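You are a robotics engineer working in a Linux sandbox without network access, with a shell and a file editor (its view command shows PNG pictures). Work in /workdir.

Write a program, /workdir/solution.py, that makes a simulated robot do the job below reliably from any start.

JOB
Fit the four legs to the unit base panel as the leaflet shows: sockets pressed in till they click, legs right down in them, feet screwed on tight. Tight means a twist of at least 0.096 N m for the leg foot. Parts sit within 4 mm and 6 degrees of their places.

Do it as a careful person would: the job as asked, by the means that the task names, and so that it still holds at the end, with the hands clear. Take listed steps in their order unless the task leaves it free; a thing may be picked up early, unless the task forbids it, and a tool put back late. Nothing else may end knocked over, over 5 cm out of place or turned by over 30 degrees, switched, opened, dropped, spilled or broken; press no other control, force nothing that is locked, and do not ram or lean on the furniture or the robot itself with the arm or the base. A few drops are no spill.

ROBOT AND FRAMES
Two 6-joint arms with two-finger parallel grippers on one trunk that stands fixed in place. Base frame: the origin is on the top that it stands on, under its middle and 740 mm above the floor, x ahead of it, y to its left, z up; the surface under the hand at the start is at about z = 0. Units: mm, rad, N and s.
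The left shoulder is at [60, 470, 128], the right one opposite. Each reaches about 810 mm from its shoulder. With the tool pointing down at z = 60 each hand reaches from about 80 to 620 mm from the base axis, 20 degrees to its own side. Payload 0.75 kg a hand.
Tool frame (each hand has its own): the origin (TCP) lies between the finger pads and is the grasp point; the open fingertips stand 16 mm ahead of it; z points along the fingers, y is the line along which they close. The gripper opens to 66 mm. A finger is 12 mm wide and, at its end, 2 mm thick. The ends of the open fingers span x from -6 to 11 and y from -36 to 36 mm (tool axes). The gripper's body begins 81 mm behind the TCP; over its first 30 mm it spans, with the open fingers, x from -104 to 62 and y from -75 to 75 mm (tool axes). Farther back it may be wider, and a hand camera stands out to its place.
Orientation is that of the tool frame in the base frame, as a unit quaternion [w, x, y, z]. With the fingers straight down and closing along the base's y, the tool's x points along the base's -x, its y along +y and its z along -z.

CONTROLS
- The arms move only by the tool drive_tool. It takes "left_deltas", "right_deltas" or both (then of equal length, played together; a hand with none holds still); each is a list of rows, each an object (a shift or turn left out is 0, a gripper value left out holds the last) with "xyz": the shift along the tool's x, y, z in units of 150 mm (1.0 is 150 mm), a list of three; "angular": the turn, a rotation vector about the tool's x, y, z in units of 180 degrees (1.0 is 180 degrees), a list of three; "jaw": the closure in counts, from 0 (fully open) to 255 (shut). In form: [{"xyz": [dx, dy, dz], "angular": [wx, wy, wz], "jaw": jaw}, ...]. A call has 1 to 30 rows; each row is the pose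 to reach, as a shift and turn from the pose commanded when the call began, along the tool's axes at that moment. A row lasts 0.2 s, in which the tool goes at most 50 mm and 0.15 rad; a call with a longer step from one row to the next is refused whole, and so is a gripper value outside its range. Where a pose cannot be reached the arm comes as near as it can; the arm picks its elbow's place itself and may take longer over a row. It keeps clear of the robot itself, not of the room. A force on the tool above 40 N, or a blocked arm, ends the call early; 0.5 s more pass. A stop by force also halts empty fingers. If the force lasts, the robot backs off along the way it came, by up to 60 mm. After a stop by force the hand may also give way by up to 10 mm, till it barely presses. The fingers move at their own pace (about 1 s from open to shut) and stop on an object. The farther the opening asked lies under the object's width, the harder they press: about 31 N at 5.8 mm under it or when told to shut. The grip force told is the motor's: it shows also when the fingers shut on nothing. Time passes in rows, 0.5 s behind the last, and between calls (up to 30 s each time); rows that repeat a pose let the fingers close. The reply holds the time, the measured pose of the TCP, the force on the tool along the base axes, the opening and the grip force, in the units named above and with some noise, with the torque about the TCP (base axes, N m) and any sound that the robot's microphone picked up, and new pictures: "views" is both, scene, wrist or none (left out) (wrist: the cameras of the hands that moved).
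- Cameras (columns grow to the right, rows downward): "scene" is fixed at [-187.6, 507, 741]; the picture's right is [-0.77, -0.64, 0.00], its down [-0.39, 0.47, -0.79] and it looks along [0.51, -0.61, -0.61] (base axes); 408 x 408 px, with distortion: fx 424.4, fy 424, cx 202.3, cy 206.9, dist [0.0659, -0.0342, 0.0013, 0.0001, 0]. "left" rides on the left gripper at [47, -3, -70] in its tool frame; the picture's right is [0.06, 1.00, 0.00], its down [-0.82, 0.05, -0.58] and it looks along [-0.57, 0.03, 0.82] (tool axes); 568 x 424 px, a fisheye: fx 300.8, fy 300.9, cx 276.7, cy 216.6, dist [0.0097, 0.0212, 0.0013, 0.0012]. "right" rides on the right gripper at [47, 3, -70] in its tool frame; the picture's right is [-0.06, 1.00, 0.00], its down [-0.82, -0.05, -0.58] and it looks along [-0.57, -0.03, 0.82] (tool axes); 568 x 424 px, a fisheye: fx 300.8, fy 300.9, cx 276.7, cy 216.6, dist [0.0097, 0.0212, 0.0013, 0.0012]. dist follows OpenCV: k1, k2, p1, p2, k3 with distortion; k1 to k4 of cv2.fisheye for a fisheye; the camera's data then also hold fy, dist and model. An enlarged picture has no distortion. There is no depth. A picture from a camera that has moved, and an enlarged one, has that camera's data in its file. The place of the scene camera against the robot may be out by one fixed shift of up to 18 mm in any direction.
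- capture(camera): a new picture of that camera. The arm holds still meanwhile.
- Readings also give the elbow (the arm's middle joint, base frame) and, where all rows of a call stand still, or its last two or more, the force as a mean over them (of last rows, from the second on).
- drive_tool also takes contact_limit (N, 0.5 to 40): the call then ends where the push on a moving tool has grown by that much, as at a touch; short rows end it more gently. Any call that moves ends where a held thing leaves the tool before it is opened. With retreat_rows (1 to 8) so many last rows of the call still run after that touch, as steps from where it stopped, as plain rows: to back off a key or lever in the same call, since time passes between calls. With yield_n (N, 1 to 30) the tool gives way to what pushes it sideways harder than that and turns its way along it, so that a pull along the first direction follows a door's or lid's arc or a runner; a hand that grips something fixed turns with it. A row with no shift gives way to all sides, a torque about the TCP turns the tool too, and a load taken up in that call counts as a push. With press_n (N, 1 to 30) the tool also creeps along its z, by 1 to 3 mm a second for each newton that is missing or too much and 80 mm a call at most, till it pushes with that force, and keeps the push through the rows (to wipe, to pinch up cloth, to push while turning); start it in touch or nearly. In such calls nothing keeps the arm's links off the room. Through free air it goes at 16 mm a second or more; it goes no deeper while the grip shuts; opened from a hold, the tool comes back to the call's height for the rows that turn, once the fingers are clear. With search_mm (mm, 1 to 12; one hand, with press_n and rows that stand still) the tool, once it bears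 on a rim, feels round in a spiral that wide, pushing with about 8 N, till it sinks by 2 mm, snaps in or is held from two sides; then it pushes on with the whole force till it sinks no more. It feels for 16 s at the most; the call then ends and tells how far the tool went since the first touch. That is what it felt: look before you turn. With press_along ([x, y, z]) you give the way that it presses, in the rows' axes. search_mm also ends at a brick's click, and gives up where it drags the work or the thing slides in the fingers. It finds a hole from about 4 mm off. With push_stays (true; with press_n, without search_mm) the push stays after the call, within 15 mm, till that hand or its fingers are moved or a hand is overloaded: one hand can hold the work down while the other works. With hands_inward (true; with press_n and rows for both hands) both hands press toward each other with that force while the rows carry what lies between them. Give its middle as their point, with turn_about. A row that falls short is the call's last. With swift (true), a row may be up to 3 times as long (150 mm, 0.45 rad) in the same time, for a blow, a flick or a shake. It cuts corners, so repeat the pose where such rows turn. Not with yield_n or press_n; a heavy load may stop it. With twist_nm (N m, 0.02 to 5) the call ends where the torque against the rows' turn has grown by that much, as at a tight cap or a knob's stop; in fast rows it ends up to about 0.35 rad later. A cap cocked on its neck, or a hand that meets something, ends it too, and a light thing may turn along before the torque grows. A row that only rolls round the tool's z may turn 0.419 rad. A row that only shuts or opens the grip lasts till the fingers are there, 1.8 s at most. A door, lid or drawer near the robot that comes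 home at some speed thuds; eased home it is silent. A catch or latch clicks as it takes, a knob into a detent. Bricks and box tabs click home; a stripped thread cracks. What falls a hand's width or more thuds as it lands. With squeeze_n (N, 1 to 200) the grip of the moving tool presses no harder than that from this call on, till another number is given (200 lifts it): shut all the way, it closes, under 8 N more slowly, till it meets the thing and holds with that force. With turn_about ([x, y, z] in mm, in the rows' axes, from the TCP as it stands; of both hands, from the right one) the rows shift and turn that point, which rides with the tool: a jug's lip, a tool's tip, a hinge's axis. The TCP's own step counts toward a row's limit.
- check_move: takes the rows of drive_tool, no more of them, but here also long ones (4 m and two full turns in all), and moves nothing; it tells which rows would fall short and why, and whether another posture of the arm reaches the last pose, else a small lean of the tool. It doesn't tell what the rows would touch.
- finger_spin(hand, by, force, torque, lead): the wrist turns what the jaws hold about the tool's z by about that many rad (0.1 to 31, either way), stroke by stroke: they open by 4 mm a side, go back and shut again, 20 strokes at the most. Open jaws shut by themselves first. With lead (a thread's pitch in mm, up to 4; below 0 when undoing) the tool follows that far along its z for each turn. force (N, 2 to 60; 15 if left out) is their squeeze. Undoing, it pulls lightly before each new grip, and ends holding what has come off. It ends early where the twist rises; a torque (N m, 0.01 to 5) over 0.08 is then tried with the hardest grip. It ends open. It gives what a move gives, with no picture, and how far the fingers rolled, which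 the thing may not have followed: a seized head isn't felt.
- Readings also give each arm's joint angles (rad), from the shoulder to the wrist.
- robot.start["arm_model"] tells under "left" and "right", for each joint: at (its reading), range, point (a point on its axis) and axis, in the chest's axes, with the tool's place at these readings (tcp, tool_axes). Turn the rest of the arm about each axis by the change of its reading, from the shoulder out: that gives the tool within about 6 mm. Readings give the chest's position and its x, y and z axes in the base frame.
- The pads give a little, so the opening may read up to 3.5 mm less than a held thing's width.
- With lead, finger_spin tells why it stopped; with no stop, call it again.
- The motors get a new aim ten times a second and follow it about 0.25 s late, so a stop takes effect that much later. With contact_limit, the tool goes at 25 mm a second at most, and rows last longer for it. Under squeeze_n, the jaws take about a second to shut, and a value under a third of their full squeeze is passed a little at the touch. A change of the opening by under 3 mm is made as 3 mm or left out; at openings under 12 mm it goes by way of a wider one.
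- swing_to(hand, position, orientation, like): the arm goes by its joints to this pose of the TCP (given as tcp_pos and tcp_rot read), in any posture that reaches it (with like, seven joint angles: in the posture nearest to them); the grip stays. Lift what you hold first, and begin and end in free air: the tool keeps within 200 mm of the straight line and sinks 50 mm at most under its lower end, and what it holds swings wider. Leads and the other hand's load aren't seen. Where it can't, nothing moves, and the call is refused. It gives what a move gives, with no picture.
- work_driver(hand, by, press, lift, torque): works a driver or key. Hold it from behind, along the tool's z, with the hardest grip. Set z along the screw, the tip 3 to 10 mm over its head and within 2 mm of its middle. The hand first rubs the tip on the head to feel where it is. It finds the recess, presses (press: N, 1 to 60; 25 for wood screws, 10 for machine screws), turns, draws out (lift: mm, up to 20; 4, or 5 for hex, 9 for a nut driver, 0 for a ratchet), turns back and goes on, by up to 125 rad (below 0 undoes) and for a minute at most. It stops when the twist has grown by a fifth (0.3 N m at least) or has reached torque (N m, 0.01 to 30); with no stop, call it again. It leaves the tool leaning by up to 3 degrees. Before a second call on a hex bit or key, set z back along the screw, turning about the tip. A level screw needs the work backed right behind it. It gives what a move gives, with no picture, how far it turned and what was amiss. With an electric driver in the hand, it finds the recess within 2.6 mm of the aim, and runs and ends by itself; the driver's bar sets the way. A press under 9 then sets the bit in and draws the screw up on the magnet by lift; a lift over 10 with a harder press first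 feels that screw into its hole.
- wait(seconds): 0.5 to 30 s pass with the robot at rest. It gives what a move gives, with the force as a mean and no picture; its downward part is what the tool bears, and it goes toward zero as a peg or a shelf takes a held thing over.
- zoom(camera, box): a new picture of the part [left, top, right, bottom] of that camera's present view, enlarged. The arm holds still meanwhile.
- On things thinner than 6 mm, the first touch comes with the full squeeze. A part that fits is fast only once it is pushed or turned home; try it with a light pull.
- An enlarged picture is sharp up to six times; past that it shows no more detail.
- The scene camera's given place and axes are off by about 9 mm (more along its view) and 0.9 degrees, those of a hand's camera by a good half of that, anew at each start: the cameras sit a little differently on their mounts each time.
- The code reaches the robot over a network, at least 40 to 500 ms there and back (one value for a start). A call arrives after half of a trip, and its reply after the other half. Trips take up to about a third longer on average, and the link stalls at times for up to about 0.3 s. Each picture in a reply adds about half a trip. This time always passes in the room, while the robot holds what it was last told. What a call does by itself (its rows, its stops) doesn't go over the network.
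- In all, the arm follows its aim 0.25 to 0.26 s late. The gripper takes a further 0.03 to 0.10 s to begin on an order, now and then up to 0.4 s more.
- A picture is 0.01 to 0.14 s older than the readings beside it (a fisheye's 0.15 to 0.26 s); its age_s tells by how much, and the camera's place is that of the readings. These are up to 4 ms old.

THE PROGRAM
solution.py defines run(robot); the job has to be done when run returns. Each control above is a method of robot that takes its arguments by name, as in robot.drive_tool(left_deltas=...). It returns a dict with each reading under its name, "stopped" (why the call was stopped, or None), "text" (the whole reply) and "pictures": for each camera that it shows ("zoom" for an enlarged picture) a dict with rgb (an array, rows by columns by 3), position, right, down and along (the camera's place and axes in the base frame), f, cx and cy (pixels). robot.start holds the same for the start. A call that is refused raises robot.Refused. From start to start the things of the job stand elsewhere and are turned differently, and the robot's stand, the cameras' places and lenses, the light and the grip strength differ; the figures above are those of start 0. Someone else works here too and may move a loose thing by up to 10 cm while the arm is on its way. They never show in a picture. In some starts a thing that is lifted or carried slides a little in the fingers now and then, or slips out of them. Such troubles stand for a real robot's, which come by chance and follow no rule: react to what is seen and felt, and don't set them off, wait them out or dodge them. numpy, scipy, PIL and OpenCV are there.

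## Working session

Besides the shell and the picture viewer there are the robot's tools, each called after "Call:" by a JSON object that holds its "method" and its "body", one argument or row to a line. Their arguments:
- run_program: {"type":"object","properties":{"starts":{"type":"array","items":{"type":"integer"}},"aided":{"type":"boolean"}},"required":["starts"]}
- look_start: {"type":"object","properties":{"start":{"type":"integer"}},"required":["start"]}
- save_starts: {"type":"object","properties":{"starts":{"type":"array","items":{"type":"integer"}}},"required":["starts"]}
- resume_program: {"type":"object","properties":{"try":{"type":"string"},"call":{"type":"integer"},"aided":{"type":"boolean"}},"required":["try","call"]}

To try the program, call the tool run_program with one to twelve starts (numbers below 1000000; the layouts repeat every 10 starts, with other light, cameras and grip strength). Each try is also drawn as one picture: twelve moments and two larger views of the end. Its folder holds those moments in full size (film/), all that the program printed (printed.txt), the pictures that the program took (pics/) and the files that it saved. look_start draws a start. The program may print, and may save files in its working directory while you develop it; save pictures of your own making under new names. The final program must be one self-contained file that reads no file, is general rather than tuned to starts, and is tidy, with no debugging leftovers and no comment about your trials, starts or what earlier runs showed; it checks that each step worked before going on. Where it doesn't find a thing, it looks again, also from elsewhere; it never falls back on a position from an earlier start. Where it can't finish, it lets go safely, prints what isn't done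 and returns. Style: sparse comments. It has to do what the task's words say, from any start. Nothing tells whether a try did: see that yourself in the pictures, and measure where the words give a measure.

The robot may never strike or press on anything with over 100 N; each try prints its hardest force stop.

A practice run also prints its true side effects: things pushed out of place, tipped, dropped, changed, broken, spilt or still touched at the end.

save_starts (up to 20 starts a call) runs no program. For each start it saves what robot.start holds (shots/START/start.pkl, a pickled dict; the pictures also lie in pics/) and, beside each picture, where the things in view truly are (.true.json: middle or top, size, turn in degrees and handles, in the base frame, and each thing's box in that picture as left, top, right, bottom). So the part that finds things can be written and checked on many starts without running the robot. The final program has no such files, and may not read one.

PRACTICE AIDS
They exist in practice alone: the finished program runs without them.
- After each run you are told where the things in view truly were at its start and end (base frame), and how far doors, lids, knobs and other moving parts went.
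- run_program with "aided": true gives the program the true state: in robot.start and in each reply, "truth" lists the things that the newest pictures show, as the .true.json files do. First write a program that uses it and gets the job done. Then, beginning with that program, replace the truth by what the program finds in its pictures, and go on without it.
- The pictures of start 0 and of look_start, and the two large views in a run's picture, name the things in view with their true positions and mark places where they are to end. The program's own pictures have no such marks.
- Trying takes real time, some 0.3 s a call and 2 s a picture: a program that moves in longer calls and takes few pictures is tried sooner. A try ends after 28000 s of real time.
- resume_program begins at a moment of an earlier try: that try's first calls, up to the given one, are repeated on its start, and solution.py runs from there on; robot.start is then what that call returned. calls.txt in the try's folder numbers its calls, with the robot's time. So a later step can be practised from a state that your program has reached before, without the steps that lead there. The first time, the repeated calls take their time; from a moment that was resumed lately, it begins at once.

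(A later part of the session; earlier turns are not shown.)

```bash
cd /workdir; cat src/37_find.py src/40_arm.py
```

```text
# ---------------------------------------------------------------- finding things

# Ways a part can rest: (shape, lean in degrees, bonus for being the usual way).
STANCES = [(SOCKET, 0, 0.05), (SOCKET, 14, 0), (SOCKET, 29, 0.05), (SOCKET, 103, 0), (SOCKET, 180, 0),
           (LEG, 0, 0.05), (LEG, 90, 0), (FOOT, 0, 0.05), (FOOT, 77.5, 0), (FOOT, 180, 0)]


def leaflet_pattern(x, y):
    outside = np.maximum(-x, abs(y) - LEAFLET_HALF)
    return np.where(x < 28, np.where(outside < 0, 1.0, -1.0 * (outside < 16)), 0) * (1 + 3 * (abs(y) > LEAFLET_HALF - 20))


def search_leaflet(views, panel):
    grid = Grid((200, 900), (-700, 500), 4.0)
    beside = box_distance(apply(inv(panel), grid.points) * (1, 1, 0), -PANEL_HALF - Z, PANEL_HALF + Z) > 10
    score, T = grid.match(grid.white(views, 0) * beside, leaflet_pattern, 240, np.arange(-30, 31, 2) * DEG, beside)
    return T if score > 0.3 else None


def contrast(shape, T, views, shifts=np.zeros((1, 3))):
    """How well the outline parts dark from light, -2 to 1, for each shift of the pose; and the weight of that evidence."""
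    total, weight = np.zeros(len(shifts)), np.zeros(len(shifts))
    for view in views:
        eye, middle = view.T[:3, 3], apply(T, shape.middle)
        P, N = shape.outline(apply(inv(T), eye))
        moved = (view.project(middle + shifts) - view.project(middle))[:, None]
        margin = 1 + norm(middle - eye) / 220
        inner, outer = (view.project(apply(T, P[::3] + side * margin * N[::3])) + moved for side in (-1, 1))
        seen = view.sees(inner) & view.sees(outer)
        inside = sample(view.dark, inner)
        total += np.sum((2 * inside - 1 - sample(view.dark, outer)) * seen, 1) / len(inner[0])
        weight += seen.mean(1)
    return total / (weight + 0.1), weight


def best_views(views, p, n=5):
    around = p + np.vstack([ring(8) * 25, ring(8) * 25 + Z * 30])
    merit = [view.sees(view.project(around)).mean() ** 2 / norm(view.T[:3, 3] - p) for view in views]
    return [views[i] for i in np.argsort(merit)[::-1][:n] if merit[i] > 0.4 / 600]


def fit_part(shape, T, views, off, lift, tilt, pivot=None, pinched=False):
    """Fits a part that is up to off across and lift along its axis from T, and leans by tilt about the pivot.

    A pinched part can neither shift along its y nor lean that way.
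    """
    pivot = shape.middle if pivot is None else pivot

    def outline(eye):
        P, N = shape.outline(eye + pivot)
        return P - pivot, N

    slack = [off, 1.0 if pinched else off, lift, 0.01 if pinched else tilt, tilt, 0.001]
    fit = Fit(outline, [(v, v.red, v.hidden) for v in views], T @ pose(p=pivot), slack,
              [r for r in (12, 8, 5, 3, 1.5, 0.8) if r <= max(off, 5)])
    fit.T = fit.T @ pose(p=-pivot)
    return fit


def fit_held(shape, tool, hold, view):
    """Fits a part in the fingers; it counts as having slid or leaned only where that fits clearly better."""
    pivot = inv(hold)[:3, 3] * Z
    hold = frame(hold[:3, 2] * (1, 0, 1), Y, apply(hold, pivot) * (1, 0, 1)) @ pose(p=-pivot)
    fits = []
    for x, z in itertools.product((0, -8, 8), repeat=2):
        for lean, tilt in ((0, 0.004), (0, 0.15), (-0.25, 0.15), (0.25, 0.15)):
            fit = fit_part(shape, tool @ pose(rot(Y * lean), (x, 0, z)) @ hold, [view], 5, 5, tilt, pivot, True)
            slid, leans = norm(apply(fit.T, pivot) - apply(tool @ hold, pivot)), angle(fit.T[:3, 2], (tool @ hold)[:3, 2])
            fits.append((fit.merit - 0.7 * slid - 40 * leans - 4 * (tilt > 0.1), fit))
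    return max(fits, key=lambda f: f[0])[1]


def refit(shape, T, views, lift):
    """The part's pose near T, and the contrast of its outline there."""
    views, shifts = best_views(views, apply(T, shape.middle)), Grid((-6, 7), (-6, 7), 2.0).points.reshape(-1, 3)
    if not views:
        return T, -1
    T = fit_part(shape, shifted(T, shifts[contrast(shape, T, views, shifts)[0].argmax()]), views, 5, lift, 0.02).T
    return T, contrast(shape, T, views)[0][0]


def still_there(part, views):
    part.T, score = refit(part.shape, part.T, views, 2)
    return score > 0.55


def search_stack(views, hole):
    """The parts that stand on one another at a hole's pose, lowest first."""
    seats = [shifted(hole, Z * z) for z in np.cumsum([shape.seat for shape in SHAPES])]
    for n, lower, least in ((2, (0, 4, 8, THREAD_LENGTH), 0.4), (1, (0,), 0.15), (0, (0,), 0.4)):
        T, score = max((refit(SHAPES[n], shifted(seats[n], -Z * z), views, 5) for z in lower), key=lambda r: r[1])
        if score > least and norm((T - seats[n])[:2, 3]) < 5 and T[2, 3] < seats[n][2, 3] + 5:
            return [Part(shape, seat) for shape, seat in zip(SHAPES, seats[:n] + [T])]
    return []


def identify(spot, views, shapes):
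    """The part that best explains a dark spot, with its score."""
    views = best_views(views, spot + Z * 20)
    shifts = Grid((-18, 19), (-18, 19), 3.0).points.reshape(-1, 3)
    tried = []
    for shape, lean, bonus in STANCES:
        if shape not in shapes or not views:
            continue
        for yaw in np.arange(0, 360, 30 if 0 < lean < 180 else 360) * DEG:
            for z in {0, PANEL_THICK, 0 if lean else PANEL_THICK + shape.low}:
                T = shape.resting(spot + Z * z, yaw, lean * DEG)
                score = contrast(shape, T, views[:3], shifts)[0]
                tried.append((score.max() + bonus, bonus, shape, shifted(T, shifts[score.argmax()]), 0.15 if 0 < lean < 180 else 0.01))
    best = (0, None)
    for _, bonus, shape, T, tilt in sorted(tried, key=lambda t: -t[0])[:6]:
        fit = fit_part(shape, T, views, 5, 4, tilt)
        score, weight = contrast(shape, fit.T, views)
        score = 0.7 * score[0] + 0.3 * fit.support + bonus
        if score > best[0] and weight[0] > 1.2:
            best = (score, Part(shape, fit.T))
    return best


def search_parts(views, room):
    """Adds the parts that the room still lacks, trying the places where all views show something dark."""
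    grid = Grid((-60, 900), (-800, 560), 4.0)
    allowed = room.fixed(grid.points + Z * 30) > 10
    layers = [[(v, v.project(grid.points + Z * z), np.linalg.norm(grid.points - v.T[:3, 3], axis=-1) < 600) for v in views]
              for z in (22, 40)]
    new = list(room.parts)
    for attempt in range(36):
        shapes = [shape for shape in SHAPES if sum(p.shape is shape for p in room.parts) < len(HOLES)]
        if not shapes:
            return True
        if new or not attempt:
            for view, part in itertools.product(views, new):
                view.hide(part.shape, part.T)
            filled, new = 0, []
            for layer in layers:
                seen = np.array([view.sees(p) & near for view, p, near in layer])
                dark = np.array([sample(view.dark, p) for view, p, near in layer])
                filled = np.maximum(filled, cv2.blur(np.float32((dark * seen).sum(0) / (seen.sum(0) + 0.5)), (6, 6)))
        i = np.unravel_index((filled * allowed).argmax(), filled.shape)
        if filled[i] < 0.5:
            break
        spot = grid.points[i]
        score, part = identify(spot, views, shapes)
        if part and score > 0.25 and norm((part.middle - spot)[:2]) > 10:
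            score, part = max((score, part), identify(part.middle * (1, 1, 0), views, shapes), key=lambda r: r[0])
        allowed &= np.linalg.norm(grid.points - spot, axis=-1) > 24
        if DEBUG: print(spot[:2], filled[i].round(2), round(score, 2), part and (part.shape.name, round(angle(part.T[:3, 2], Z) / DEG), part.middle.round()))
        if score > 0.55:
            room.parts.append(part)
            new.append(part)
    return len(room.parts) == 3 * len(HOLES)

# ---------------------------------------------------------------- one arm

OPEN = 66.0
# Reading minus command of each joint while it rises and while it falls.
LAG = np.array([(-3, 3), (1, 33), (-4, 14), (-4, 4), (-5, 8), (-5, 5)]) * 1e-3
STIFFNESS = np.array([43, 265, 227, 10, 37, 10]) * 1e3


def stations(A, B, step=45.0, turn=0.14):
    d = gap6(B, A)
    n = max(1, math.ceil(norm(d[:3]) / step), math.ceil(norm(d[3:]) / turn))
    return [pose(rot(d[3:] * k / n) @ A[:3, :3], A[:3, 3] + d[:3] * k / n) for k in range(1, n + 1)]


class Arm:
    def __init__(self, robot, side):
        self.robot, self.side = robot, side
        start, model = robot.start, robot.start['arm_model'][side]
        chest = pose(np.array(start['chest axes'], float).T, start['chest position'])
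        self.live = [i for i, axis in enumerate(model['axis']) if norm(axis) > 0.5]
        self.at, self.limits = np.array(model['at'])[self.live], np.array(model['range'])[self.live]
        self.axes = unit(np.array(model['axis'])[self.live] @ chest[:3, :3].T)
        self.points = apply(chest, np.array(model['point'])[self.live])
        self.home = chest @ pose(Rotation.from_matrix(np.array(model['tool_axes']).T).as_matrix(), model['tcp'])
        self.shoulder = self.points[1]
        self.hand_length = norm(self.home[:3, 3] - self.points[4])
        upper, fore = self.points[2] - self.points[1], self.points[4] - self.points[2]
        self.upper, self.fore = norm(upper), norm(fore)
        self.crook = self.at[2] - angle(upper, fore)
        self.signs = np.sign([self.axes[0, 2], 1, 1, self.axes[3] @ fore, 1, self.axes[5] @ self.home[:3, 2]])
        self.errors, self.lag = np.zeros(16), LAG.copy()
        self.part, self.hold, self.sounds, self.knows_fingers = None, None, '', False
        self.take(start)
        self.wide = start['pictures'][side]
        self.mount = inv(self.read) @ picture_pose(self.wide)
        self.sent, self.anchored = self.q.copy(), False

    # Kinematics

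    def chain(self, q):
        T, axes, points = np.eye(4), [], []
        for axis, point, turn in zip(self.axes, self.points, q - self.at):
            axes.append(T[:3, :3] @ axis)
            points.append(apply(T, point))
            R = rot(axis * turn)
            T = T @ pose(R, point - R @ point)
        T, axes = T @ self.home, np.array(axes)
        return T, np.vstack([np.cross(axes, T[:3, 3] - points).T, axes.T])

    def true(self, q, errors=None):
        """Tool pose with the joints' offsets, their sag and the hand's offset allowed for."""
        e = self.errors if errors is None else errors
        lever = self.chain(q)[1][2] / 400
        T, J = self.chain(q + e[:6] + lever * np.r_[0, e[6:10], 0])
        return T @ exp6(e[10:]), J

    def solve(self, T, q, model):
        for _ in range(25):
            F, J = model(q)
            miss = gap6(T, F)
            if norm(miss[:3]) < 0.02 and norm(miss[3:]) < 1e-4:
                return q
            weights = np.array([1, 1, 1, 200, 200, 200])
            J = J * weights[:, None]
            step = np.linalg.solve(J.T @ J + np.eye(6), J.T @ (miss * weights))
            q = q + step * min(1, 0.5 / abs(step).max())
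        return None

    def heading(self, p):
        return math.atan2(p[1] - self.shoulder[1], p[0] - self.shoulder[0])

    def wrist(self, T):
        return T[:3, 3] - T[:3, 2] * self.hand_length

    def stretch(self, T):
        return norm(self.wrist(T) - self.shoulder) / (self.upper + self.fore)

    def rough(self, T):
        """Joint angles for a pose without the arm's errors, or None near a limit or a singular posture."""
        out, swivel = self.wrist(T) - self.shoulder, self.heading(self.wrist(T))
        if not 0.3 < self.stretch(T) < 0.995:
            return None
        bend = math.acos((out @ out - self.upper ** 2 - self.fore ** 2) / (2 * self.upper * self.fore))
        lean = angle(out, Z) - math.atan2(self.fore * math.sin(bend), self.upper + self.fore * math.cos(bend))
        R = rot(-Y * (lean + bend)) @ rot(-Z * swivel) @ T[:3, :3]
        return self.allowed(self.signs * (swivel, lean - self.crook, bend + self.crook, math.atan2(R[1, 2], R[0, 2]),
                                          angle(R[:, 2], Z), math.atan2(R[2, 1], -R[2, 0])))

    def allowed(self, q):
        inside = q is not None and np.all(q > self.limits[:, 0] + 0.06) and np.all(q < self.limits[:, 1] - 0.06)
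        return q if inside and q[4] > 0.2 and abs(q[3]) < 1.9 and q[2] > self.crook + 0.25 else None

    def joints(self, T, seed=None):
        seed = self.rough(T) if seed is None else seed
        return None if seed is None else self.allowed(self.solve(T, seed, self.true))

    def aim(self, p, tilt=0.0, roll=0.0):
        """Tool pose at p that points down, leaning away from the shoulder by tilt."""
        R = rot(Z * self.heading(p)) @ rot(Y * (math.pi - tilt)) @ rot(Z * roll)
        return pose(R, p)

    def trace(self, poses, q=None):
        q, path = self.q if q is None else q, []
        for T in poses:
            before, q = q, self.joints(T, q)
            if q is None or abs(q - before).max() > 0.5:
                return None
            path.append(q)
        return path

    def between(self, corners):
        """Joint angles in short steps along straight lines through the corners."""
        path = []
        for a, b in zip(corners, corners[1:]):
            speed = self.chain((a + b) / 2)[1] @ (b - a)
            n = max(1, norm(speed[:3]) / 32, norm(speed[3:]) / 0.11, abs(b - a).max() / 0.12)
            path += list(line(a, b, math.ceil(n) + 1)[1:])
        return path

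    # Commands

    def take(self, reply):
        self.reply = reply
        w, x, y, z = reply[self.side + '_tcp_rot']
        self.read = pose(Rotation.from_quat([x, y, z, w]).as_matrix(), reply[self.side + '_tcp_pos'])
        q = np.array(reply[self.side + '_joint angles'])[self.live]
        exact = self.solve(self.read, q, self.chain)
        self.q = q if exact is None else exact
        self.T = self.true(self.q)[0]
        self.width = reply[self.side + '_width']
        self.sounds += str(reply.get('heard') or '')
        self.settled = False

    def send(self, path, jaw=None, **options):
        """Plays joint aims as rows; tells whether they ran to their end."""
        base = self.chain(self.sent)[0]
        poses = [base]
        for q in path:
            poses += stations(poses[-1], self.chain(q)[0])
        for i in range(0, len(poses) - 1, 30):
            steps = [log6(inv(poses[i]) @ T) for T in poses[i + 1:i + 31]]
            rows = [{'xyz': (d[:3] / 150).tolist(), 'angular': (d[3:] / math.pi).tolist()} for d in steps]
            if jaw is not None:
                rows[0]['jaw'] = int(round(255 * (1 - np.clip(jaw / OPEN, 0, 1))))
            self.take(self.robot.drive_tool(**{self.side + '_deltas': rows}, **options))
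            if self.reply['stopped'] or 'out of reach' in self.reply['text']:
                self.sent, self.anchored = self.q.copy(), False
                return False
        self.sent = path[-1]
        return True

    def play(self, path, jaw=None):
        if not self.send(path, jaw):
            raise Trouble(f"the {self.side} arm was stopped: {self.reply['stopped'] or 'out of reach'}")

    def lead(self, path, force=np.zeros(3)):
        """Joint aims that run ahead of path by each joint's friction, and exert the force."""
        aims, last, ahead = [], self.q, self.q - self.sent
        for q in path:
            bend = force @ self.chain(q)[1][:3] / STIFFNESS
            way = q - last + 0.1 * bend
            moving = abs(way) > 4e-4
            ahead = np.where(moving, np.where(way > 0, self.lag[:, 0], self.lag[:, 1]), ahead)
            last = np.where(moving, q, last)
            aims.append(q - ahead + bend)
        return aims

    def follow(self, path, jaw=None):
        before = ([self.q] + path)[-2]
        self.play(self.lead(path), jaw)
        lag, way = self.q - self.sent, (path[-1] < before).astype(int)
        for j in np.flatnonzero(abs(path[-1] - before) > 0.015):
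            known = self.lag[j, way[j]]
            self.lag[j, way[j]] += np.clip(0.3 * (lag[j] - known), -0.003, 0.003)

    def anchor(self):
        """Makes the commanded pose known again; only in free air."""
        if not self.anchored:
            x, y, z, w = Rotation.from_matrix(self.read[:3, :3]).as_quat()
            self.sent = self.q.copy()
            self.take(self.robot.swing_to(hand=self.side, position=self.read[:3, 3].tolist(), orientation=[w, x, y, z],
                                          like=self.reply[self.side + '_joint angles']))
            self.anchored = True

    def move(self, poses):
        path = self.trace(poses)
        if path is None:
            raise Trouble(f'the {self.side} arm cannot take that path')
        self.follow(path)

    def nudge(self, T, point, way, strict):
        """Adds to the joints' aims what is missing to T, sparing the joints that would have to turn back."""
        J = self.true(self.q)[1]
        J[:3] += np.cross(J[3:].T, self.T[:3, :3] @ point).T
        miss = np.r_[apply(T, point) - apply(self.T, point), gap6(T, self.T)[3:]]
        step = np.linalg.solve(J, miss if strict else np.r_[way * (miss[:3] @ way), 0, 0, 0])
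        free = 0.5 * abs(step) + (0.01, 0, 0, 0, 0, 0) + 1e-4
        W = np.diag([10, 10, 10, 50, 50, 20.0])
        W[:3, :3] -= 9.3 * np.outer(way, way)
        A = W @ J * free
        step += free * np.linalg.solve(A.T @ A + np.eye(6), A.T @ W @ (miss - J @ step))
        self.play([self.sent + step])

    def ease(self, T, point, way):
        """Comes to T along a straight line, on which the joints' friction stays the same."""
        self.move(stations(self.T, shifted(T, way * 56), 15) + [shifted(T, way * h) for h in (44, 34)])
        for h in (25, 17, 11, 6, 3, 0):
            self.nudge(shifted(T, way * h), point, way, h > 15)
        self.origin = (self.T, self.q, self.sent)

    def sunk(self, depth, push=0.0):
        """Joint aims for going on from the end of ease by depth, bearing down with push."""
        T, q, sent = self.origin
        there = self.solve(shifted(T, -Z * depth), q, self.true)
        if there is None:
            raise Trouble(f'the {self.side} arm cannot go straight down')
        return sent + there - q - push * self.chain(there)[1][2] / STIFFNESS

    def ramp(self, *stages):
        """Rows from the present aims through stages of (aims, number of rows)."""
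        path = [self.sent]
        for aims, rows in stages:
            path += list(line(path[-1], aims, rows + 1)[1:])
        return path[1:]

    def grip(self, opening):
        self.play([self.sent], opening)

    def balls(self):
        balls = hand_balls(self.width)
        if self.part:
            own = self.part.shape.balls
            balls = np.vstack([balls, np.c_[apply(self.hold, own[:, :3]), own[:, 3]]])
        return balls

    def look(self, around=None):
        """A picture of the hand's camera, enlarged to the points around if given."""
        if not self.settled:
            self.play([self.sent])
            self.settled = True
        T = self.T @ self.mount
        if around is None:
            pic = self.robot.capture(camera=self.side)['pictures'][self.side]
        else:
            wide = View(self.wide, T)
            p = np.clip(wide.project(around), 0, wide.size)
            half = np.clip(np.ptp(p, axis=0).max() / 2 + 8, 55, wide.size.min() / 2)
            middle = np.clip((p.min(0) + p.max(0)) / 2, half, wide.size - half)
            box = np.r_[middle - half, middle + half].round().astype(int).tolist()
            pic = self.robot.zoom(camera=self.side, box=box)['pictures']['zoom']
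        view = View(pic, T, self.q)
        view.hide_fingers(self.T, self.width)
        return view

    # Calibration

    def find_fingers(self):
        """Sets the camera's place on the hand from how it sees the open fingers."""
        view = self.look(apply(self.T, [(x, y, z) for x in (-18, 18) for y in (-48, 48) for z in (16, -5)]))
        looks = [(view, view.red, np.zeros_like(view.hidden))]
        fit = max((Fit(lambda eye: finger_outline(eye, self.width), looks, self.T, [6, 6, 8, .006, .006, .006],
                       (8, 5, 3, 1.5, 0.8), self.T @ pose(p=(x, y, z)))
                   for x in (-6, 6) for y in (-4, 4) for z in (-8, 8)), key=lambda f: f.count)
        if fit.support < 0.8:
            return False
        self.mount = inv(fit.T) @ view.T
        return True

    def calibrate(self, views, panel):
        """Fits the arm's errors, all but the swivel's, to views of the panel; gives the panel's pose in this arm's terms."""
        slack = np.r_[np.array([0, 0.5, 0.5, 3, 2, 3, 0.3, 0.3, 1, 0.4]) * DEG, 1, 1, 1.5, np.full(3, 0.6 * DEG)]
        play = np.diag(np.r_[1, 1, 1, np.full(3, 0.15 * DEG)] ** 2)
        x = np.zeros(19)

        def placed(x):
            return panel @ exp6(np.r_[x[16:18] * 100, 0, 0, 0, x[18] * 0.3])

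        def misses(x):
            return np.concatenate([W @ log6(inv(self.true(q, x[:16] * slack)[0] @ seen) @ placed(x))
                                   for q, seen, W in sights] + [x])

        for off, support, least in ((90, 0.5, 2), (30, 0.7, 3), (10, 0.8, 3), (6, 0.8, 5)):
            sights = []
            for view in views:
                fit = refind_panel([view], placed(x), off) if off > 10 else fit_panel([view], placed(x), off)
                if fit and fit.support > support and fit.count > 120:
                    sights.append((view.q, inv(self.true(view.q)[0]) @ fit.T, np.linalg.cholesky(np.linalg.inv(fit.cov + play)).T))
            if len(sights) < least:
                return None
            x = least_squares(misses, x, loss='soft_l1', f_scale=2, max_nfev=10).x
            self.correct(x[:16] * slack, views)
        return placed(x)

    def correct(self, errors, views):
        self.errors = errors
        self.T = self.true(self.q)[0]
        for view in views:
            view.T = self.true(view.q)[0] @ self.mount


def align(arms, panels, views):
    """Sets the swivels' errors so that both arms see the panel in one place, and gives that."""
    def seen(x):
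        return [turned(T, Z * turn, arm.shoulder) for arm, T, turn in zip(arms, panels, x)]

    x = least_squares(lambda x: np.r_[gap6(*seen(x)) * (1, 1, 1, 0, 0, 300), x * 20], [0, 0]).x
    for arm, turn, own in zip(arms, x, views):
        arm.correct(arm.errors + np.eye(16)[0] * turn * arm.signs[0], own)
    return seen(x)[0]
```

```bash
cd /workdir; cat src/50_plan.py src/70_run.py; cat dev/dbg.py dev/build.sh dev/resume.sh
```

```text
# ---------------------------------------------------------------- planning

TILTS = np.array([0, 15, 30, 45, 60, 90, 120, 135, -15, -30, -45, -60, -90, -120, -135]) * DEG
BACK = 75.0


def backed(T, by=BACK):
    return shifted(T, -T[:3, 2] * by)


def strain(arm, room, poses, balls, skip):
    """Cost of working at the first pose and passing the others; infinite if that cannot be done."""
    path = []
    for T in poses:
        path.append(arm.rough(T) if T[2, 2] < -0.4 and arm.stretch(T) < 0.98 else None)
        if path[-1] is None or abs(path[-1] - path[0]).max() > 1 or abs(path[-1][5]) > 2.8:
            return math.inf
    gap, q = room.clearance(poses, balls, skip).min(), path[0]
    if gap < 0.5:
        return math.inf
    excess = np.maximum([(arm.stretch(poses[0]) - 0.85) / 0.05, (0.7 - q[4]) / 0.3, (22 - gap) / 6], 0)
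    return float(excess @ excess + (q[3] / 0.5) ** 2 + (q[5] / 1.8) ** 2)


class Place:
    """A pose in which a part can rest, with the ways in which each hand can hold it there."""

    def __init__(self, room, shape, T, skip):
        self.room, self.shape, self.T, self.skip, self.known = room, shape, T, skip, {}

    def grasps(self, arm):
        if arm not in self.known:
            best = self.known[arm] = {}
            for tilt, turn in itertools.product(TILTS, np.arange(0, 360, 10) * DEG):
                G = self.T @ self.shape.grasp(turn, tilt)
                cost = strain(arm, self.room, [G, backed(G, 35), backed(G), shifted(G, Z * 85)], hand_balls(OPEN), self.skip)
                cost += (angle(G[:3, 2], -Z) / 0.7) ** 2 + (tilt < 0) * 1.5
                if cost < best.get(tilt, (math.inf,))[0]:
                    best[tilt] = (cost, turn)
        return self.known[arm]


def best_carry(arms, start, end):
    """Cheapest way to take a part from one place to another in one grip: (cost, arm, grasp)."""
    ways = [(cost + end.grasps(arm)[tilt][0], arm, start.shape.grasp(turn, tilt))
            for arm in arms for tilt, (cost, turn) in start.grasps(arm).items() if tilt in end.grasps(arm)]
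    return min(ways, key=lambda way: way[0], default=(math.inf, None, None))


def resting_places(room, part, leans):
    """Free places on the panel, and on the table where parts have stood, to put a part down."""
    spots = [apply(room.panel, (x, y, 0)) for x in (-60, 0, 60) for y in (-70, 0, 70)] + room.vacated
    for spot, lean in itertools.product(spots, leans):
        if room.distance(spot[None] + Z * 45, room.parts)[0] > 35 and room.gap_to_parts(spot, [part]) > (75 if lean else 55):
            for yaw in np.arange(0, 360, 45 if lean else 360) * DEG:
                yield Place(room, part.shape, part.shape.resting(spot, yaw, lean * DEG), [part])


def plan_carry(arms, room, shape, hole):
    """Next carry toward filling the hole: (part, arm, grasp, pose to put it down at or None for the hole)."""
    seat = Place(room, shape, room.seat(hole, shape), [p for p in room.parts if p.hole == hole])
    loose = [(p, Place(room, shape, p.T, [p])) for p in room.parts if p.shape is shape and p.hole is None]
    ways = [(*best_carry(arms, start, seat), part, None) for part, start in loose]
    for leans in ((0,), (LYING[shape],)):
        if min([way[0] for way in ways], default=0) < (12, 30)[leans != (0,)]:
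            break
        for part, start in loose:
            for stop in resting_places(room, part, leans):
                cost, arm, grasp = best_carry(arms, start, stop)
                if cost < math.inf:
                    ways.append((cost + best_carry(arms, stop, seat)[0] + 5, arm, grasp, part, stop.T))
    cost, arm, grasp, part, stop = min(ways, key=lambda way: way[0], default=(math.inf,) * 5)
    if cost == math.inf:
        raise Trouble(f'no {shape.name} can be taken to its place')
    return part, arm, grasp, stop


def binding(arm, room, foot):
    """The side to which the arm bears on a foot so that the leg binds in its socket, and the lean that this gives."""
    side = np.cross(Z, level(arm.heading(foot.middle)))
    side *= np.sign(side @ (room.panel[:3, 3] - foot.middle))
    return side, turned(np.eye(4), np.cross(Z, side) * LEG_PLAY, foot.T[:3, 3] - Z * (FOOT.seat - THREAD_LENGTH))


def plan_stroke(arms, room, foot):
    """The longest clockwise stroke about a foot: (arm, lean of the hand, first turn, last turn)."""
    skip, step, ways = [p for p in room.parts if p.hole == foot.hole], 5 * DEG, []
    for arm, tilt in itertools.product(arms, np.array([0, 20, 30, 40, 50]) * DEG):
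        middle, lean = arm.heading(foot.middle) - log6(foot.T)[5], binding(arm, room, foot)[1]

        def free(turn):
            G = foot.T @ FOOT.grasp(turn, tilt)
            return strain(arm, room, [G, backed(G), lean @ G], hand_balls(OPEN), skip) < 13

        if free(middle):
            ends = [next((k for k in range(19) if not free(middle + side * (k + 1) * step)), 19) * step for side in (1, -1)]
            ways.append((sum(ends) - 0.8 * tilt, arm, tilt, middle + ends[0], middle - ends[1]))
    if not ways:
        raise Trouble('no hand can turn the foot')
    return max(ways, key=lambda way: way[0])[1:]


def run(robot):
    job = Job(robot)
    try:
        job.work()
    except job.troubles as trouble:
        print('Stopped:', trouble)
    job.withdraw()
    undone = [shape for shape, hole in job.missing()] if job.room.panel is not None else list(SHAPES) * len(HOLES)
    for shape in SHAPES:
        if shape in undone:
            print(f'Not done: {shape.name} at {undone.count(shape)} of the {len(HOLES)} holes.')
    if not undone:
        print('All sockets, legs and feet are fitted.')

import pickle, time, traceback, base64, zlib
np.set_printoptions(suppress=True, linewidth=220, precision=1)
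DEBUG=False; RESUME=None; MAIN=None
_log=open('log.txt','w'); _S={'n':0,'t':0}; _snaps={}
def _f(x):
    if isinstance(x,np.ndarray) and x.shape==(6,): return str(x*[1,1,1,57.3,57.3,57.3])
    if isinstance(x,(float,np.floating)): return '%.2f'%x
    return str(x)
def LOG(*a): _log.write('%d %.0fs '%(_S['n'],_S['t'])+' '.join(_f(x) for x in a)+'\n'); _log.flush()
def notes(r):
    return ' | '.join(l for l in r['text'].split('\n') if not l.startswith(('t:','left_','right_','chest','left joints','right joints','stops so far')))
class Rec:
    def __init__(self, robot):
        self._r = robot; self.start = robot.start; self.Refused = robot.Refused; self.log = []; self.truth = {}
    def __getattr__(self, name):
        def call(**kw):
            r = getattr(self._r, name)(**kw); _S['n']+=1; _S['t']=r.get('t',_S['t'])
            self.log.append((name, kw, {k:v for k,v in r.items() if k!='pictures'}))
            if r.get('stopped') or r.get('heard') or 'out of reach' in r['text']: LOG('   !',name,notes(r)[:130])
            return r
        return call
def TRUTH(job,arm,tag,part=None):
    rb=job.robot
    if not rb.start.get('truth'): return
    p=(part or arm.part); c=p.middle if part else apply(arm.T@arm.hold,p.shape.middle)
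    t=rb.capture(camera='scene')['truth']
    near=sorted([x for x in t if norm((np.array(x['centre'])-c)[:2])<30 or 'panel' in x['name']],key=lambda x:-x['centre'][2])
    y={x['name'].split()[-1]:x['yaw'] for x in near}
    LOG('   truth',tag,' '.join('%s %s y%d t%d;'%(x['name'].split()[-1],[int(v) for v in x['centre']],x['yaw'],x['tilt']) for x in near),
        'DIFF %d'%((y['foot']-y['leg'])%360) if 'foot' in y and 'leg' in y else '')
def CHECK(job):
    LOG('STOCK',len(job.room.parts),'panel',log6(job.room.panel)[[0,1,5]]*[1,1,57.3],'leaflet',job.room.leaflet is not None,
        ' '.join('%s%d%s'%(p.shape.name[0],p.hole,'+' if p.done else '-') if p.hole is not None else '%s(%d,%d,%d|%d)'%(p.shape.name[0],*p.middle,angle(p.T[:3,2],Z)/DEG) for p in job.room.parts))
    SNAP(job)
def SNAP(job):
    arms=[{k:v for k,v in a.__dict__.items() if k not in('robot','reply','part')} for a in job.arms]
    for d in arms: d['wide']=dict(d['wide'],rgb=None); d['part']=None
    r=job.room
    _snaps[_S['n']]=pickle.loads(pickle.dumps(dict(arms=arms,panel=r.panel,leaflet=r.leaflet,vacated=r.vacated,
        parts=[(p.shape.name,p.T,p.hole,p.done,0) for p in r.parts])))
def restore(robot):
    n,st=pickle.loads(zlib.decompress(base64.b64decode(RESUME))); _S['n']=n
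    job=Job.__new__(Job); job.robot=robot; job.arms=[]; job.random=np.random.default_rng(1); job.troubles=(Trouble,robot.Refused,np.linalg.LinAlgError)
    for d in st['arms']:
        a=Arm.__new__(Arm); a.__dict__.update(d); a.robot=robot; a.wide['rgb']=np.full((424,568,3),100,np.uint8); job.arms.append(a)
    job.room=r=Room([a.shoulder for a in job.arms]); r.panel,r.leaflet,r.vacated,r.unknown=st['panel'],st['leaflet'],st['vacated'],False
    for name,T,hole,done,clicked in st['parts']:
        p=Part(next(s for s in SHAPES if s.name==name),T); p.hole,p.done=hole,done; r.parts.append(p)
    rep=robot.wait(seconds=0.5)
    for a in job.arms: a.take(rep)
    return job
_run=run
def run(robot):
    global Job,ROUNDS
    ROUNDS=7
    robot=Rec(robot); job=restore(robot) if RESUME else Job(robot); n0=_S['n']-len(robot.log)
    try:
        if MAIN: MAIN(job)
        else:
            if RESUME:
                job.calibrate=lambda: None; first=[1]; sv=job.survey
                job.survey=lambda v=None: first.pop() if first else sv(v)
            Job=lambda r: job; _run(robot)
    except Exception: LOG(traceback.format_exc()); print(traceback.format_exc()[-200:])
    finally:
        SNAP(job); pickle.dump(robot.log,open('log.pkl','wb')); pickle.dump(_snaps,open('states.pkl','wb')); open('n0.txt','w').write(str(n0))
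#!/bin/bash
# usage: build.sh [extra files]
cd /workdir; cat src/[0-8]*.py > solution.py; for f in "$@"; do cat dev/$f >> solution.py; done; python3 -m py_compile solution.py
#!/bin/bash
# resume.sh RUN CALL [extra files]: debug build that starts from a saved state
cd /workdir; r=$1; n=$2; shift 2; dev/build.sh dbg.py "$@"
python3 - >> solution.py <<P
import pickle,glob,zlib,base64
s=pickle.load(open(glob.glob('/workdir/runs/$r*')[0]+'/states.pkl','rb'))
print('RESUME=%r'%base64.b64encode(zlib.compress(pickle.dumps(($n,s[$n])))))
P
```

```bash
cd /workdir; cat src/60_job.py
```

```text
# ---------------------------------------------------------------- the job

# Poses for looking over the table: heading toward the other arm (degrees), reach, height, lean, roll.
SURVEY = [(-22, 240, 280, -0.38, 0), (-25, 440, 225, -0.2, 0), (-15, 500, 260, 0.3, 0), (5, 500, 260, 0.3, 0.5),
          (0, 440, 225, -0.2, 0.5), (22, 240, 280, -0.38, 0), (25, 440, 225, -0.2, -0.6), (25, 500, 260, 0.3, -0.4),
          (62, 440, 225, -0.2, 0), (68, 240, 280, -0.38, 0)]
TWIST, ROUNDS = 0.13, 16


def surround(shape, T, margin):
    middle = apply(T, shape.middle)
    rims = apply(T, shape.rims.reshape(-1, 3))
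    return rims + unit(rims - middle) * margin


class Job:
    def __init__(self, robot):
        self.robot = robot
        self.arms = [Arm(robot, side) for side in ('right', 'left')]
        self.room = Room([arm.shoulder for arm in self.arms])
        self.random = np.random.default_rng(1)
        self.troubles = (Trouble, robot.Refused, np.linalg.LinAlgError)

    # Getting about

    def travel(self, arm, T, jaw=None):
        """Goes to T by the joints, with the shoulder raised as far as is needed to clear everything."""
        arm.anchor()
        q, ways = arm.joints(T), []
        if q is None:
            raise Trouble(f'the {arm.side} arm cannot reach that far')
        for up in (0, 0.07, 0.14, 0.22, 0.32, 0.45, 0.6):
            raised = np.eye(6)[1] * -up
            path = arm.between([arm.q, arm.q + raised, q + raised, q] if up else [arm.q, q])
            gaps = self.room.clearance([arm.true(x)[0] for x in [arm.q] + path], arm.balls(), [arm.part])
            steps = np.arange(len(gaps))
            wanted = np.minimum(35, np.minimum(gaps[0] + 3 * steps, gaps[-1] + 3 * steps[::-1]))
            ways.append(((gaps - wanted).min(), path))
            if ways[-1][0] > -4:
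                break
        arm.follow(max(ways, key=lambda way: way[0])[1], jaw)

    def park(self, arm):
        home = arm.aim(arm.shoulder * (1, 1, 0) + (260, 0, 270))
        if norm(gap6(home, arm.T)[:3]) > 40:
            self.travel(arm, home)

    def use(self, arm):
        for other in self.arms:
            if other is not arm:
                self.park(other)

    # Looking round

    def sweep(self, arm, jitter):
        inward, views = -np.sign(arm.shoulder[1]), []
        for heading, reach, height, tilt, roll in SURVEY:
            heading, roll = inward * (np.array([heading * DEG, roll]) + jitter * self.random.uniform(-1, 1, 2) * (0.15, 0.6))
            T = arm.aim(arm.shoulder * (1, 1, 0) + level(heading) * reach + Z * height, tilt, roll)
            if arm.joints(T) is not None:
                self.travel(arm, T, OPEN)
                arm.knows_fingers = arm.knows_fingers or arm.find_fingers()
                views.append(arm.look())
        return views

    def circle_panel(self, arm):
        """Views of the panel from varied postures."""
        middle, views = self.room.panel[:3, 3], []
        for roll, side in ((-1.2, 0.3), (-0.6, -0.35), (0, 0.35), (0, 0), (0.6, 0.3), (1.2, -0.3)):
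            for _ in range(500):
                p = middle * (1, 1, 0) + self.random.uniform((-220, -80, 200), (110, 330, 260)) * (1, np.sign(arm.shoulder[1]), 1)
                T = turned(arm.aim(p, self.random.uniform(-0.35, 0.6), roll), level(arm.heading(p)) * side, p)
                camera = T @ arm.mount
                if angle(middle - camera[:3, 3], camera[:3, :3] @ (0, -0.2, 1)) < 0.45 and arm.joints(T) is not None:
                    self.travel(arm, T)
                    views.append(arm.look())
                    break
        return views

    def calibrate(self):
        room, views, panels = self.room, [], []
        for arm in self.arms:
            self.use(arm)
            own, panel = [], None
            for attempt in range(3):
                own += self.sweep(arm, attempt > 0)
                if room.panel is None:
                    room.panel = search_panel(own)
                if room.panel is not None and arm.knows_fingers:
                    own += self.circle_panel(arm)
                    panel = arm.calibrate(own, room.panel)
                if panel is not None:
                    break
            else:
                raise Trouble(f'the {arm.side} camera does not find the panel')
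            views.append(own)
            panels.append(panel)
        room.panel = align(self.arms, panels, views)
        return views[0] + views[1]

    def look_round(self):
        self.room.unknown, views = True, []
        for arm in self.arms:
            self.use(arm)
            views += self.sweep(arm, True)
        return views

    def take_stock(self, views):
        """Finds the panel, the leaflet and all parts anew; tells whether none is missing."""
        room, near = self.room, best_views(views, self.room.panel[:3, 3], 6)
        if not self.see_panel(near) and not self.see_panel(near, 130):
            raise Trouble('the panel is not to be seen')
        leaflet = search_leaflet(views, room.panel)
        room.leaflet, room.unknown = room.leaflet if leaflet is None else leaflet, False
        before, room.parts = room.parts, []
        for hole in range(len(HOLES)):
            for part in search_stack(views, room.panel @ pose(p=HOLES[hole])):
                old = next((p for p in before if p.hole == hole and p.shape is part.shape), None)
                part.hole, part.done = hole, bool(old and old.done) or part.shape is LEG
                part.done &= part.shape is not FOOT or self.thread_left(part) < 3.5
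                room.parts.append(part)
        room.parts += [p for p in before if p.hole is None and still_there(p, views)]
        return search_parts(views, room) and room.leaflet is not None

    def see_panel(self, views, off=0):
        room, masks = self.room, [view.hidden.copy() for view in views]
        for view, part in itertools.product(views, room.parts):
            view.hide(part.shape, part.T)
        fit = refind_panel(views, room.panel, off) if off else fit_panel(views, room.panel, 6, 1.0)
        for view, mask in zip(views, masks):
            view.hidden = mask
        LOG('panel', fit and fit.count, fit and fit.support, fit and gap6(fit.T, room.panel))
        if fit is None or fit.support < 0.6 or fit.count < 25 * len(views):
            return False
        room.move_panel(fit.T)
        return True

    def close_up(self, arm, part):
        view = arm.look(surround(part.shape, part.T, 16))
        for other in self.room.parts:
            nearer = norm(other.middle - view.T[:3, 3]) < norm(part.middle - view.T[:3, 3])
            if other is not part and (nearer or other.shape is SOCKET and other.hole == part.hole is not None):
                view.hide(other.shape, other.T)
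        return view

    def accept(self, part, fit):
        LOG('see', part.shape.name, fit.count, fit.support, gap6(fit.T, part.T))
        if fit.support < 0.5 or fit.count < 30:
            raise Trouble(f'a {part.shape.name} is not where it was')
        part.T = fit.T

    def see_part(self, arm, part, off, lift, tilt, pivot=None):
        view = self.close_up(arm, part)
        shifts = np.vstack([np.zeros(3), ring(6) * 1.3 * off])
        fits = [fit_part(part.shape, shifted(part.T, d), [view], off, lift, tilt, pivot) for d in shifts]
        self.accept(part, max(fits, key=lambda fit: fit.count * (1 if fit is fits[0] else 0.85)))

    def see_held(self, arm):
        """Measures how the part lies in the fingers; a small lean is taken for the picture's error."""
        part, pivot = arm.part, inv(arm.hold)[:3, 3]
        part.T = arm.T @ arm.hold
        view = self.close_up(arm, part)
        slides = [pose(rot(Y * a), (x, 0, z)) for a in (0, -0.25, 0.25) for x in (0, -9, 9) for z in (0, -9, 9)]
        free = max((fit_part(part.shape, arm.T @ S @ arm.hold, [view], 8, 8, 0.15, pivot) for S in slides), key=lambda fit: fit.count)
        firm = fit_part(part.shape, shifted(part.T, apply(free.T, pivot) - arm.T[:3, 3]), [view], 4, 6, 0.004, pivot)
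        LOG('held', firm.count, free.count, gap6(free.T, firm.T))
        leans = angle(free.T[:3, 2], part.T[:3, 2]) > 2 * DEG or free.count > 1.15 * firm.count
        self.accept(part, free if leans and free.count > firm.count + 2 else firm)
        arm.hold = inv(arm.T) @ part.T

    # Handling

    def reach_for(self, arm, part, grasp):
        """Looks at a part from close by and shuts the fingers on it."""
        self.use(arm)
        self.travel(arm, backed(part.T @ grasp), OPEN)
        level_part = angle(part.T[:3, 2], Z) < 0.1
        self.see_part(arm, part, 8, 2 if level_part else 4, 0.01 if level_part else 0.1)
        G = part.T @ grasp
        arm.ease(G, np.zeros(3), -G[:3, 2])
        LOG('at', gap6(G, arm.T))
        arm.grip(0)
        width = 2 * max(r for r, a, b in part.shape.stack if a <= grasp[2, 3] <= b)
        if not width - 7 < arm.width < width + 3:
            raise Trouble(f'the fingers missed the {part.shape.name}')

    def pick(self, arm, part, grasp):
        self.reach_for(arm, part, grasp)
        arm.part, arm.hold = part, inv(arm.T) @ part.T
        spot = np.r_[part.middle[:2], apply(part.T, part.shape.rims)[..., 2].min()]
        if self.room.fixed(spot + Z * 30) > 20:
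            self.room.vacated.append(spot)
        self.lift(arm)
        self.see_held(arm)

    def lift(self, arm):
        arm.move([shifted(arm.T, Z * h) for h in (3, 8, 15, 27, 42, 60)])

    def release(self, arm):
        arm.grip(OPEN)
        arm.part = None
        arm.move([backed(arm.T, h) for h in (4, 12, 25, 45, BACK)])

    def turn_for(self, arm, goal, skip):
        """The held part's best turn about its axis at the goal, as a pose in the part's frame."""
        def cost(turn):
            G = goal @ turn @ inv(arm.hold)
            return strain(arm, self.room, [G, backed(G), shifted(G, Z * 85)], hand_balls(OPEN), skip) + angle(G[:3, 2], -Z) ** 2

        turn = min((pose(rot(Z * a * DEG)) for a in range(0, 360, 5)), key=cost)
        return turn if cost(turn) < math.inf else None

    def viewpoint(self, arm, G, mouth):
        """A pose near above G from which the camera sees the mouth and the panel's edges past the held part."""
        edges = apply(self.room.panel, panel_outline(Z * 300)[0])
        edges = edges[np.linalg.norm((edges - mouth.mean(0))[:, :2], axis=1) < 200]
        view, best = View(arm.wide, arm.mount), (-math.inf, None)
        view.hide_fingers(np.eye(4), arm.width)
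        view.hide(arm.part.shape, arm.hold)
        for aside in np.vstack([np.zeros(3), ring(12) * 25, ring(12) * 45, ring(12) * 65]):
            T = shifted(G, aside + Z * 62)
            merit = sum(view.sees(view.project(apply(inv(T), P))).mean() for P in (mouth, edges)) - norm(aside) / 300
            if merit > best[0] and strain(arm, self.room, [T], arm.balls(), [arm.part]) < 40:
                best = (merit, T)
        if best[1] is None:
            raise Trouble('there is no room over the place')
        return best[1]

    def lower(self, arm, goal, above, most):
        """Brings the held part down on the goal from that height, pushing up to most; gives the height that is left."""
        def height():
            return (arm.T @ arm.hold)[2, 3] - goal[2, 3]

        arm.ease(shifted(goal, Z * above) @ inv(arm.hold), apply(arm.hold, Z * arm.part.shape.low), Z)
        LOG('over', gap6(shifted(goal, Z * above), arm.T @ arm.hold))
        TRUTH(self, arm, 'over')
        start, push, arm.sounds = height(), 0, ''
        while height() > min(most, 1.2) and push <= most and 'snap' not in arm.sounds:
            before = height()
            if not arm.send(arm.ramp((arm.sunk(start - max(before - 9, -2), push), 3))):
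                break
            LOG('sunk', push, height())
            push += 3 * (before - height() < max(0.5, min(4, before / 2)))
        return height()

    def put_down(self, arm, goals):
        """Sets the held part down at the first of the goals that the hand can reach."""
        part = arm.part
        for goal in goals:
            turn = self.turn_for(arm, goal, [part])
            if turn is not None:
                self.travel(arm, shifted(goal @ turn, Z * 66) @ inv(arm.hold))
                with contextlib.suppress(Trouble):
                    self.see_held(arm)
                self.lower(arm, goal @ turn, 8, 0)
                part.T = goal @ turn
                return self.release(arm)
        raise Trouble(f'the {part.shape.name} cannot be put down as it is held')

    def insert(self, arm, hole):
        """Slides the held part into its place at the hole and leaves the fingers on it."""
        room, part, shape = self.room, arm.part, arm.part.shape
        stack = [room.at(hole, below) for below in SHAPES[:SHAPES.index(shape)]]
        for attempt in range(4):
            turn = self.turn_for(arm, room.seat(hole, shape), stack + [part])
            if turn is None:
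                raise Trouble(f'the {shape.name} cannot be fitted as it is held')
            goal = room.seat(hole, shape) @ turn
            mouth = apply(goal, ring(12) * (10, 26, 20)[len(stack)] + Z * (shape.low + shape.entry))
            self.travel(arm, self.viewpoint(arm, shifted(goal, Z * shape.entry) @ inv(arm.hold), mouth))
            self.see_held(arm)
            known = self.see_panel([arm.look()])
            for below in stack:
                below.T = room.seat(hole, below.shape)
            if stack:
                self.see_part(arm, stack[-1], 1.5 if known else 5, 0.5, 0.03 if shape is FOOT else 0.004, np.zeros(3))
            elif not known:
                raise Trouble('the panel is not where it was')
            goal = room.seat(hole, shape) @ turn
            height = self.lower(arm, goal, shape.entry + 4, 9)
            if arm.width < 15:
                raise Trouble(f'the {shape.name} slipped out')
            if height > 3 and 'snap' not in arm.sounds:
                self.see_held(arm)
                height = part.T[2, 3] - goal[2, 3]
            if height < 3.5 or 'snap' in arm.sounds:
                part.T, part.hole = room.seat(hole, shape), hole
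                return
            self.lift(arm)
        raise Trouble(f'the {shape.name} does not go in')

    def press(self, arm, pushes):
        """Bears down on the held part, harder each time, till it is heard to snap in."""
        depth = arm.origin[0][2, 3] - arm.T[2, 3]
        for push in pushes:
            if 'snap' in arm.sounds or not arm.anchored:
                break
            ran = arm.send(arm.ramp((arm.sunk(depth, push), 5), (arm.sunk(depth, push), 3), (arm.sunk(depth), 4)))
            LOG('press', push, ran, arm.sounds, arm.reply['stopped'], gap6(arm.T, arm.origin[0]))
        return 'snap' in arm.sounds

    def stroke(self, arm, foot, turn, force, lean=np.eye(4), twist=None):
        """Turns the gripped foot clockwise, bearing on it with force, and lets go; tells whether the twist was felt."""
        turns = np.linspace(0, turn, math.ceil(turn / 0.13) + 1)
        path = arm.trace([lean @ shifted(turned(arm.T, -Z * a, foot.middle), -Z * PITCH * a / (2 * math.pi)) for a in turns])
        if path is None:
            raise Trouble('the hand cannot turn the foot')
        aims, felt = arm.lead(path, force), False
        if twist:
            arm.play(arm.ramp((aims[0], 4)))
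            felt = not arm.send(aims[1:5], twist_nm=twist) and 'torque' in (arm.reply['stopped'] or '')
            # The hand springs back at such a stop, so the stroke goes on behind it.
            aims = aims[4:]
        arm.play(arm.ramp((aims[0], 3)) + aims[1:])
        LOG('stroke', self.thread_left(foot), force, felt, arm.reply[arm.side + '_moment'][2], 'q6 %.0f' % ((arm.sent - arm.q)[5] * 1e3),
            'F1 %.1f' % ((arm.sent - arm.q)[0] * 43e3 / norm((foot.middle - arm.shoulder)[:2])), gap6(arm.T, arm.true(path[-1])[0])[:3])
        arm.play(arm.ramp((arm.q - arm.lag.mean(1), 3)))
        foot.T = shifted(foot.T, -Z * np.clip(self.thread_left(foot), 0, PITCH * turn / (2 * math.pi)))
        self.release(arm)
        TRUTH(self, arm, 'stroke', foot)
        return felt

    def thread_left(self, foot):
        return foot.T[2, 3] - self.room.panel[2, 3] - LEG.seat - FOOT.seat + THREAD_LENGTH

    def screw(self, foot):
        """The leg is free to spin in its socket: a push holds it while the foot runs down, a sideways load binds it for the twist."""
        arm, tilt, first, last = plan_stroke(self.arms, self.room, foot)
        LOG('strokes', foot.hole, arm.side, tilt / DEG, (first - last) / DEG)
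        ahead, tries = THREAD_LENGTH + 0.5, 0
        for _ in range(30):
            ahead = np.clip(ahead, self.thread_left(foot) - 4, self.thread_left(foot) + 1.5)
            if ahead > 0:
                self.reach_for(arm, foot, FOOT.grasp(first, tilt))
                self.stroke(arm, foot, first - last, -Z * 10)
                ahead -= 0.95 * PITCH * (first - last) / (2 * math.pi)
            elif tries < 4:
                turn = 50 * DEG
                self.reach_for(arm, foot, FOOT.grasp((first + last + turn) / 2, tilt))
                side, lean = binding(arm, self.room, foot)
                foot.done = self.stroke(arm, foot, turn, side * (1.5 + 0.15 * tries) - Z * (13 + tries), lean, TWIST)
                if foot.done:
                    return
                tries += 1
        raise Trouble('a foot does not get tight')

    def place(self, shape, hole):
        """Carries a part to the hole, or to a stop on the way there."""
        part, arm, grasp, stop = plan_carry(self.arms, self.room, shape, hole)
        LOG('---- carry', shape.name, hole, arm.side, part.middle, angle(grasp[:3, 2], -Z) / DEG, stop is not None and stop[:3, 3])
        self.pick(arm, part, grasp)
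        if stop is not None:
            return self.put_down(arm, [stop])
        self.insert(arm, hole)
        self.settle(arm, part)

    def press_again(self, socket):
        place = Place(self.room, SOCKET, socket.T, [socket])
        cost, arm, grasp = best_carry(self.arms, place, place)
        if arm is None:
            raise Trouble('no hand reaches the socket')
        self.reach_for(arm, socket, grasp)
        arm.sounds = ''
        self.settle(arm, socket)

    def settle(self, arm, part):
        """Presses the part home, lets go and checks how it sits."""
        seat = self.room.seat(part.hole, part.shape)
        clicked = self.press(arm, {SOCKET: (19, 25, 30), LEG: (8,), FOOT: ()}[part.shape])
        part.done = clicked or part.shape is LEG
        self.release(arm)
        self.see_part(arm, part, 5, 4, 0.02)
        TRUTH(self, arm, 'placed', part)
        if abs(part.T[2, 3] - seat[2, 3]) > 7:
            raise Trouble(f'the {part.shape.name} is not home')

    def advance(self, shape, hole):
        """Does the next thing toward having that part fitted at the hole."""
        part = self.room.at(hole, shape)
        SNAP(self)
        if part is None:
            self.place(shape, hole)
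        elif shape is FOOT:
            self.screw(part)
        else:
            self.press_again(part)

    def missing(self):
        """Steps still to do, in the leaflet's order; the holes that are hardest to reach come first."""
        far = sorted(range(len(HOLES)), key=lambda k: -norm(apply(self.room.panel, HOLES[k]) - self.arms[0].shoulder))
        return [(shape, k) for shape in SHAPES for k in far if not (self.room.at(k, shape) and self.room.at(k, shape).done)]

    def free_hands(self):
        """Sets down what a hand still holds and takes the hands clear."""
        for arm in self.arms:
            part = arm.part
            if part and part.hole is None and arm.width > 15:
                leans = (0, LYING[part.shape], angle(arm.hold[:3, 2], -Z) / DEG)
                places = [sorted(resting_places(self.room, part, (lean,)), key=lambda place: norm((place.T - arm.T)[:3, 3]))
                          for lean in leans]
                if self.room.clearance([arm.T], arm.balls(), [part])[0] < 15:
                    self.lift(arm)
                self.put_down(arm, [place.T for place in itertools.chain(*places)])
            elif part or arm.width < OPEN - 4 or self.room.clearance([arm.T], arm.balls())[0] < 15:
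                self.release(arm)

    def survey(self, views=None):
        for _ in range(3):
            complete = self.take_stock(views or self.look_round())
            CHECK(self)
            if complete:
                return
            views = None

    def work(self):
        """Works on till a fresh look round shows nothing left to do; after any trouble it looks round, too."""
        views = self.calibrate()
        for _ in range(ROUNDS):
            try:
                self.free_hands()
                self.survey(views)
                if not self.missing():
                    return
                for _ in range(40):
                    if self.missing():
                        self.advance(*self.missing()[0])
            except self.troubles as trouble:
                print('Trouble:', trouble)
                LOG('#### trouble', trouble)
            views = None

    def withdraw(self):
        for step in [self.free_hands] + [lambda arm=arm: self.park(arm) for arm in self.arms]:
            with contextlib.suppress(*self.troubles):
                step()
```

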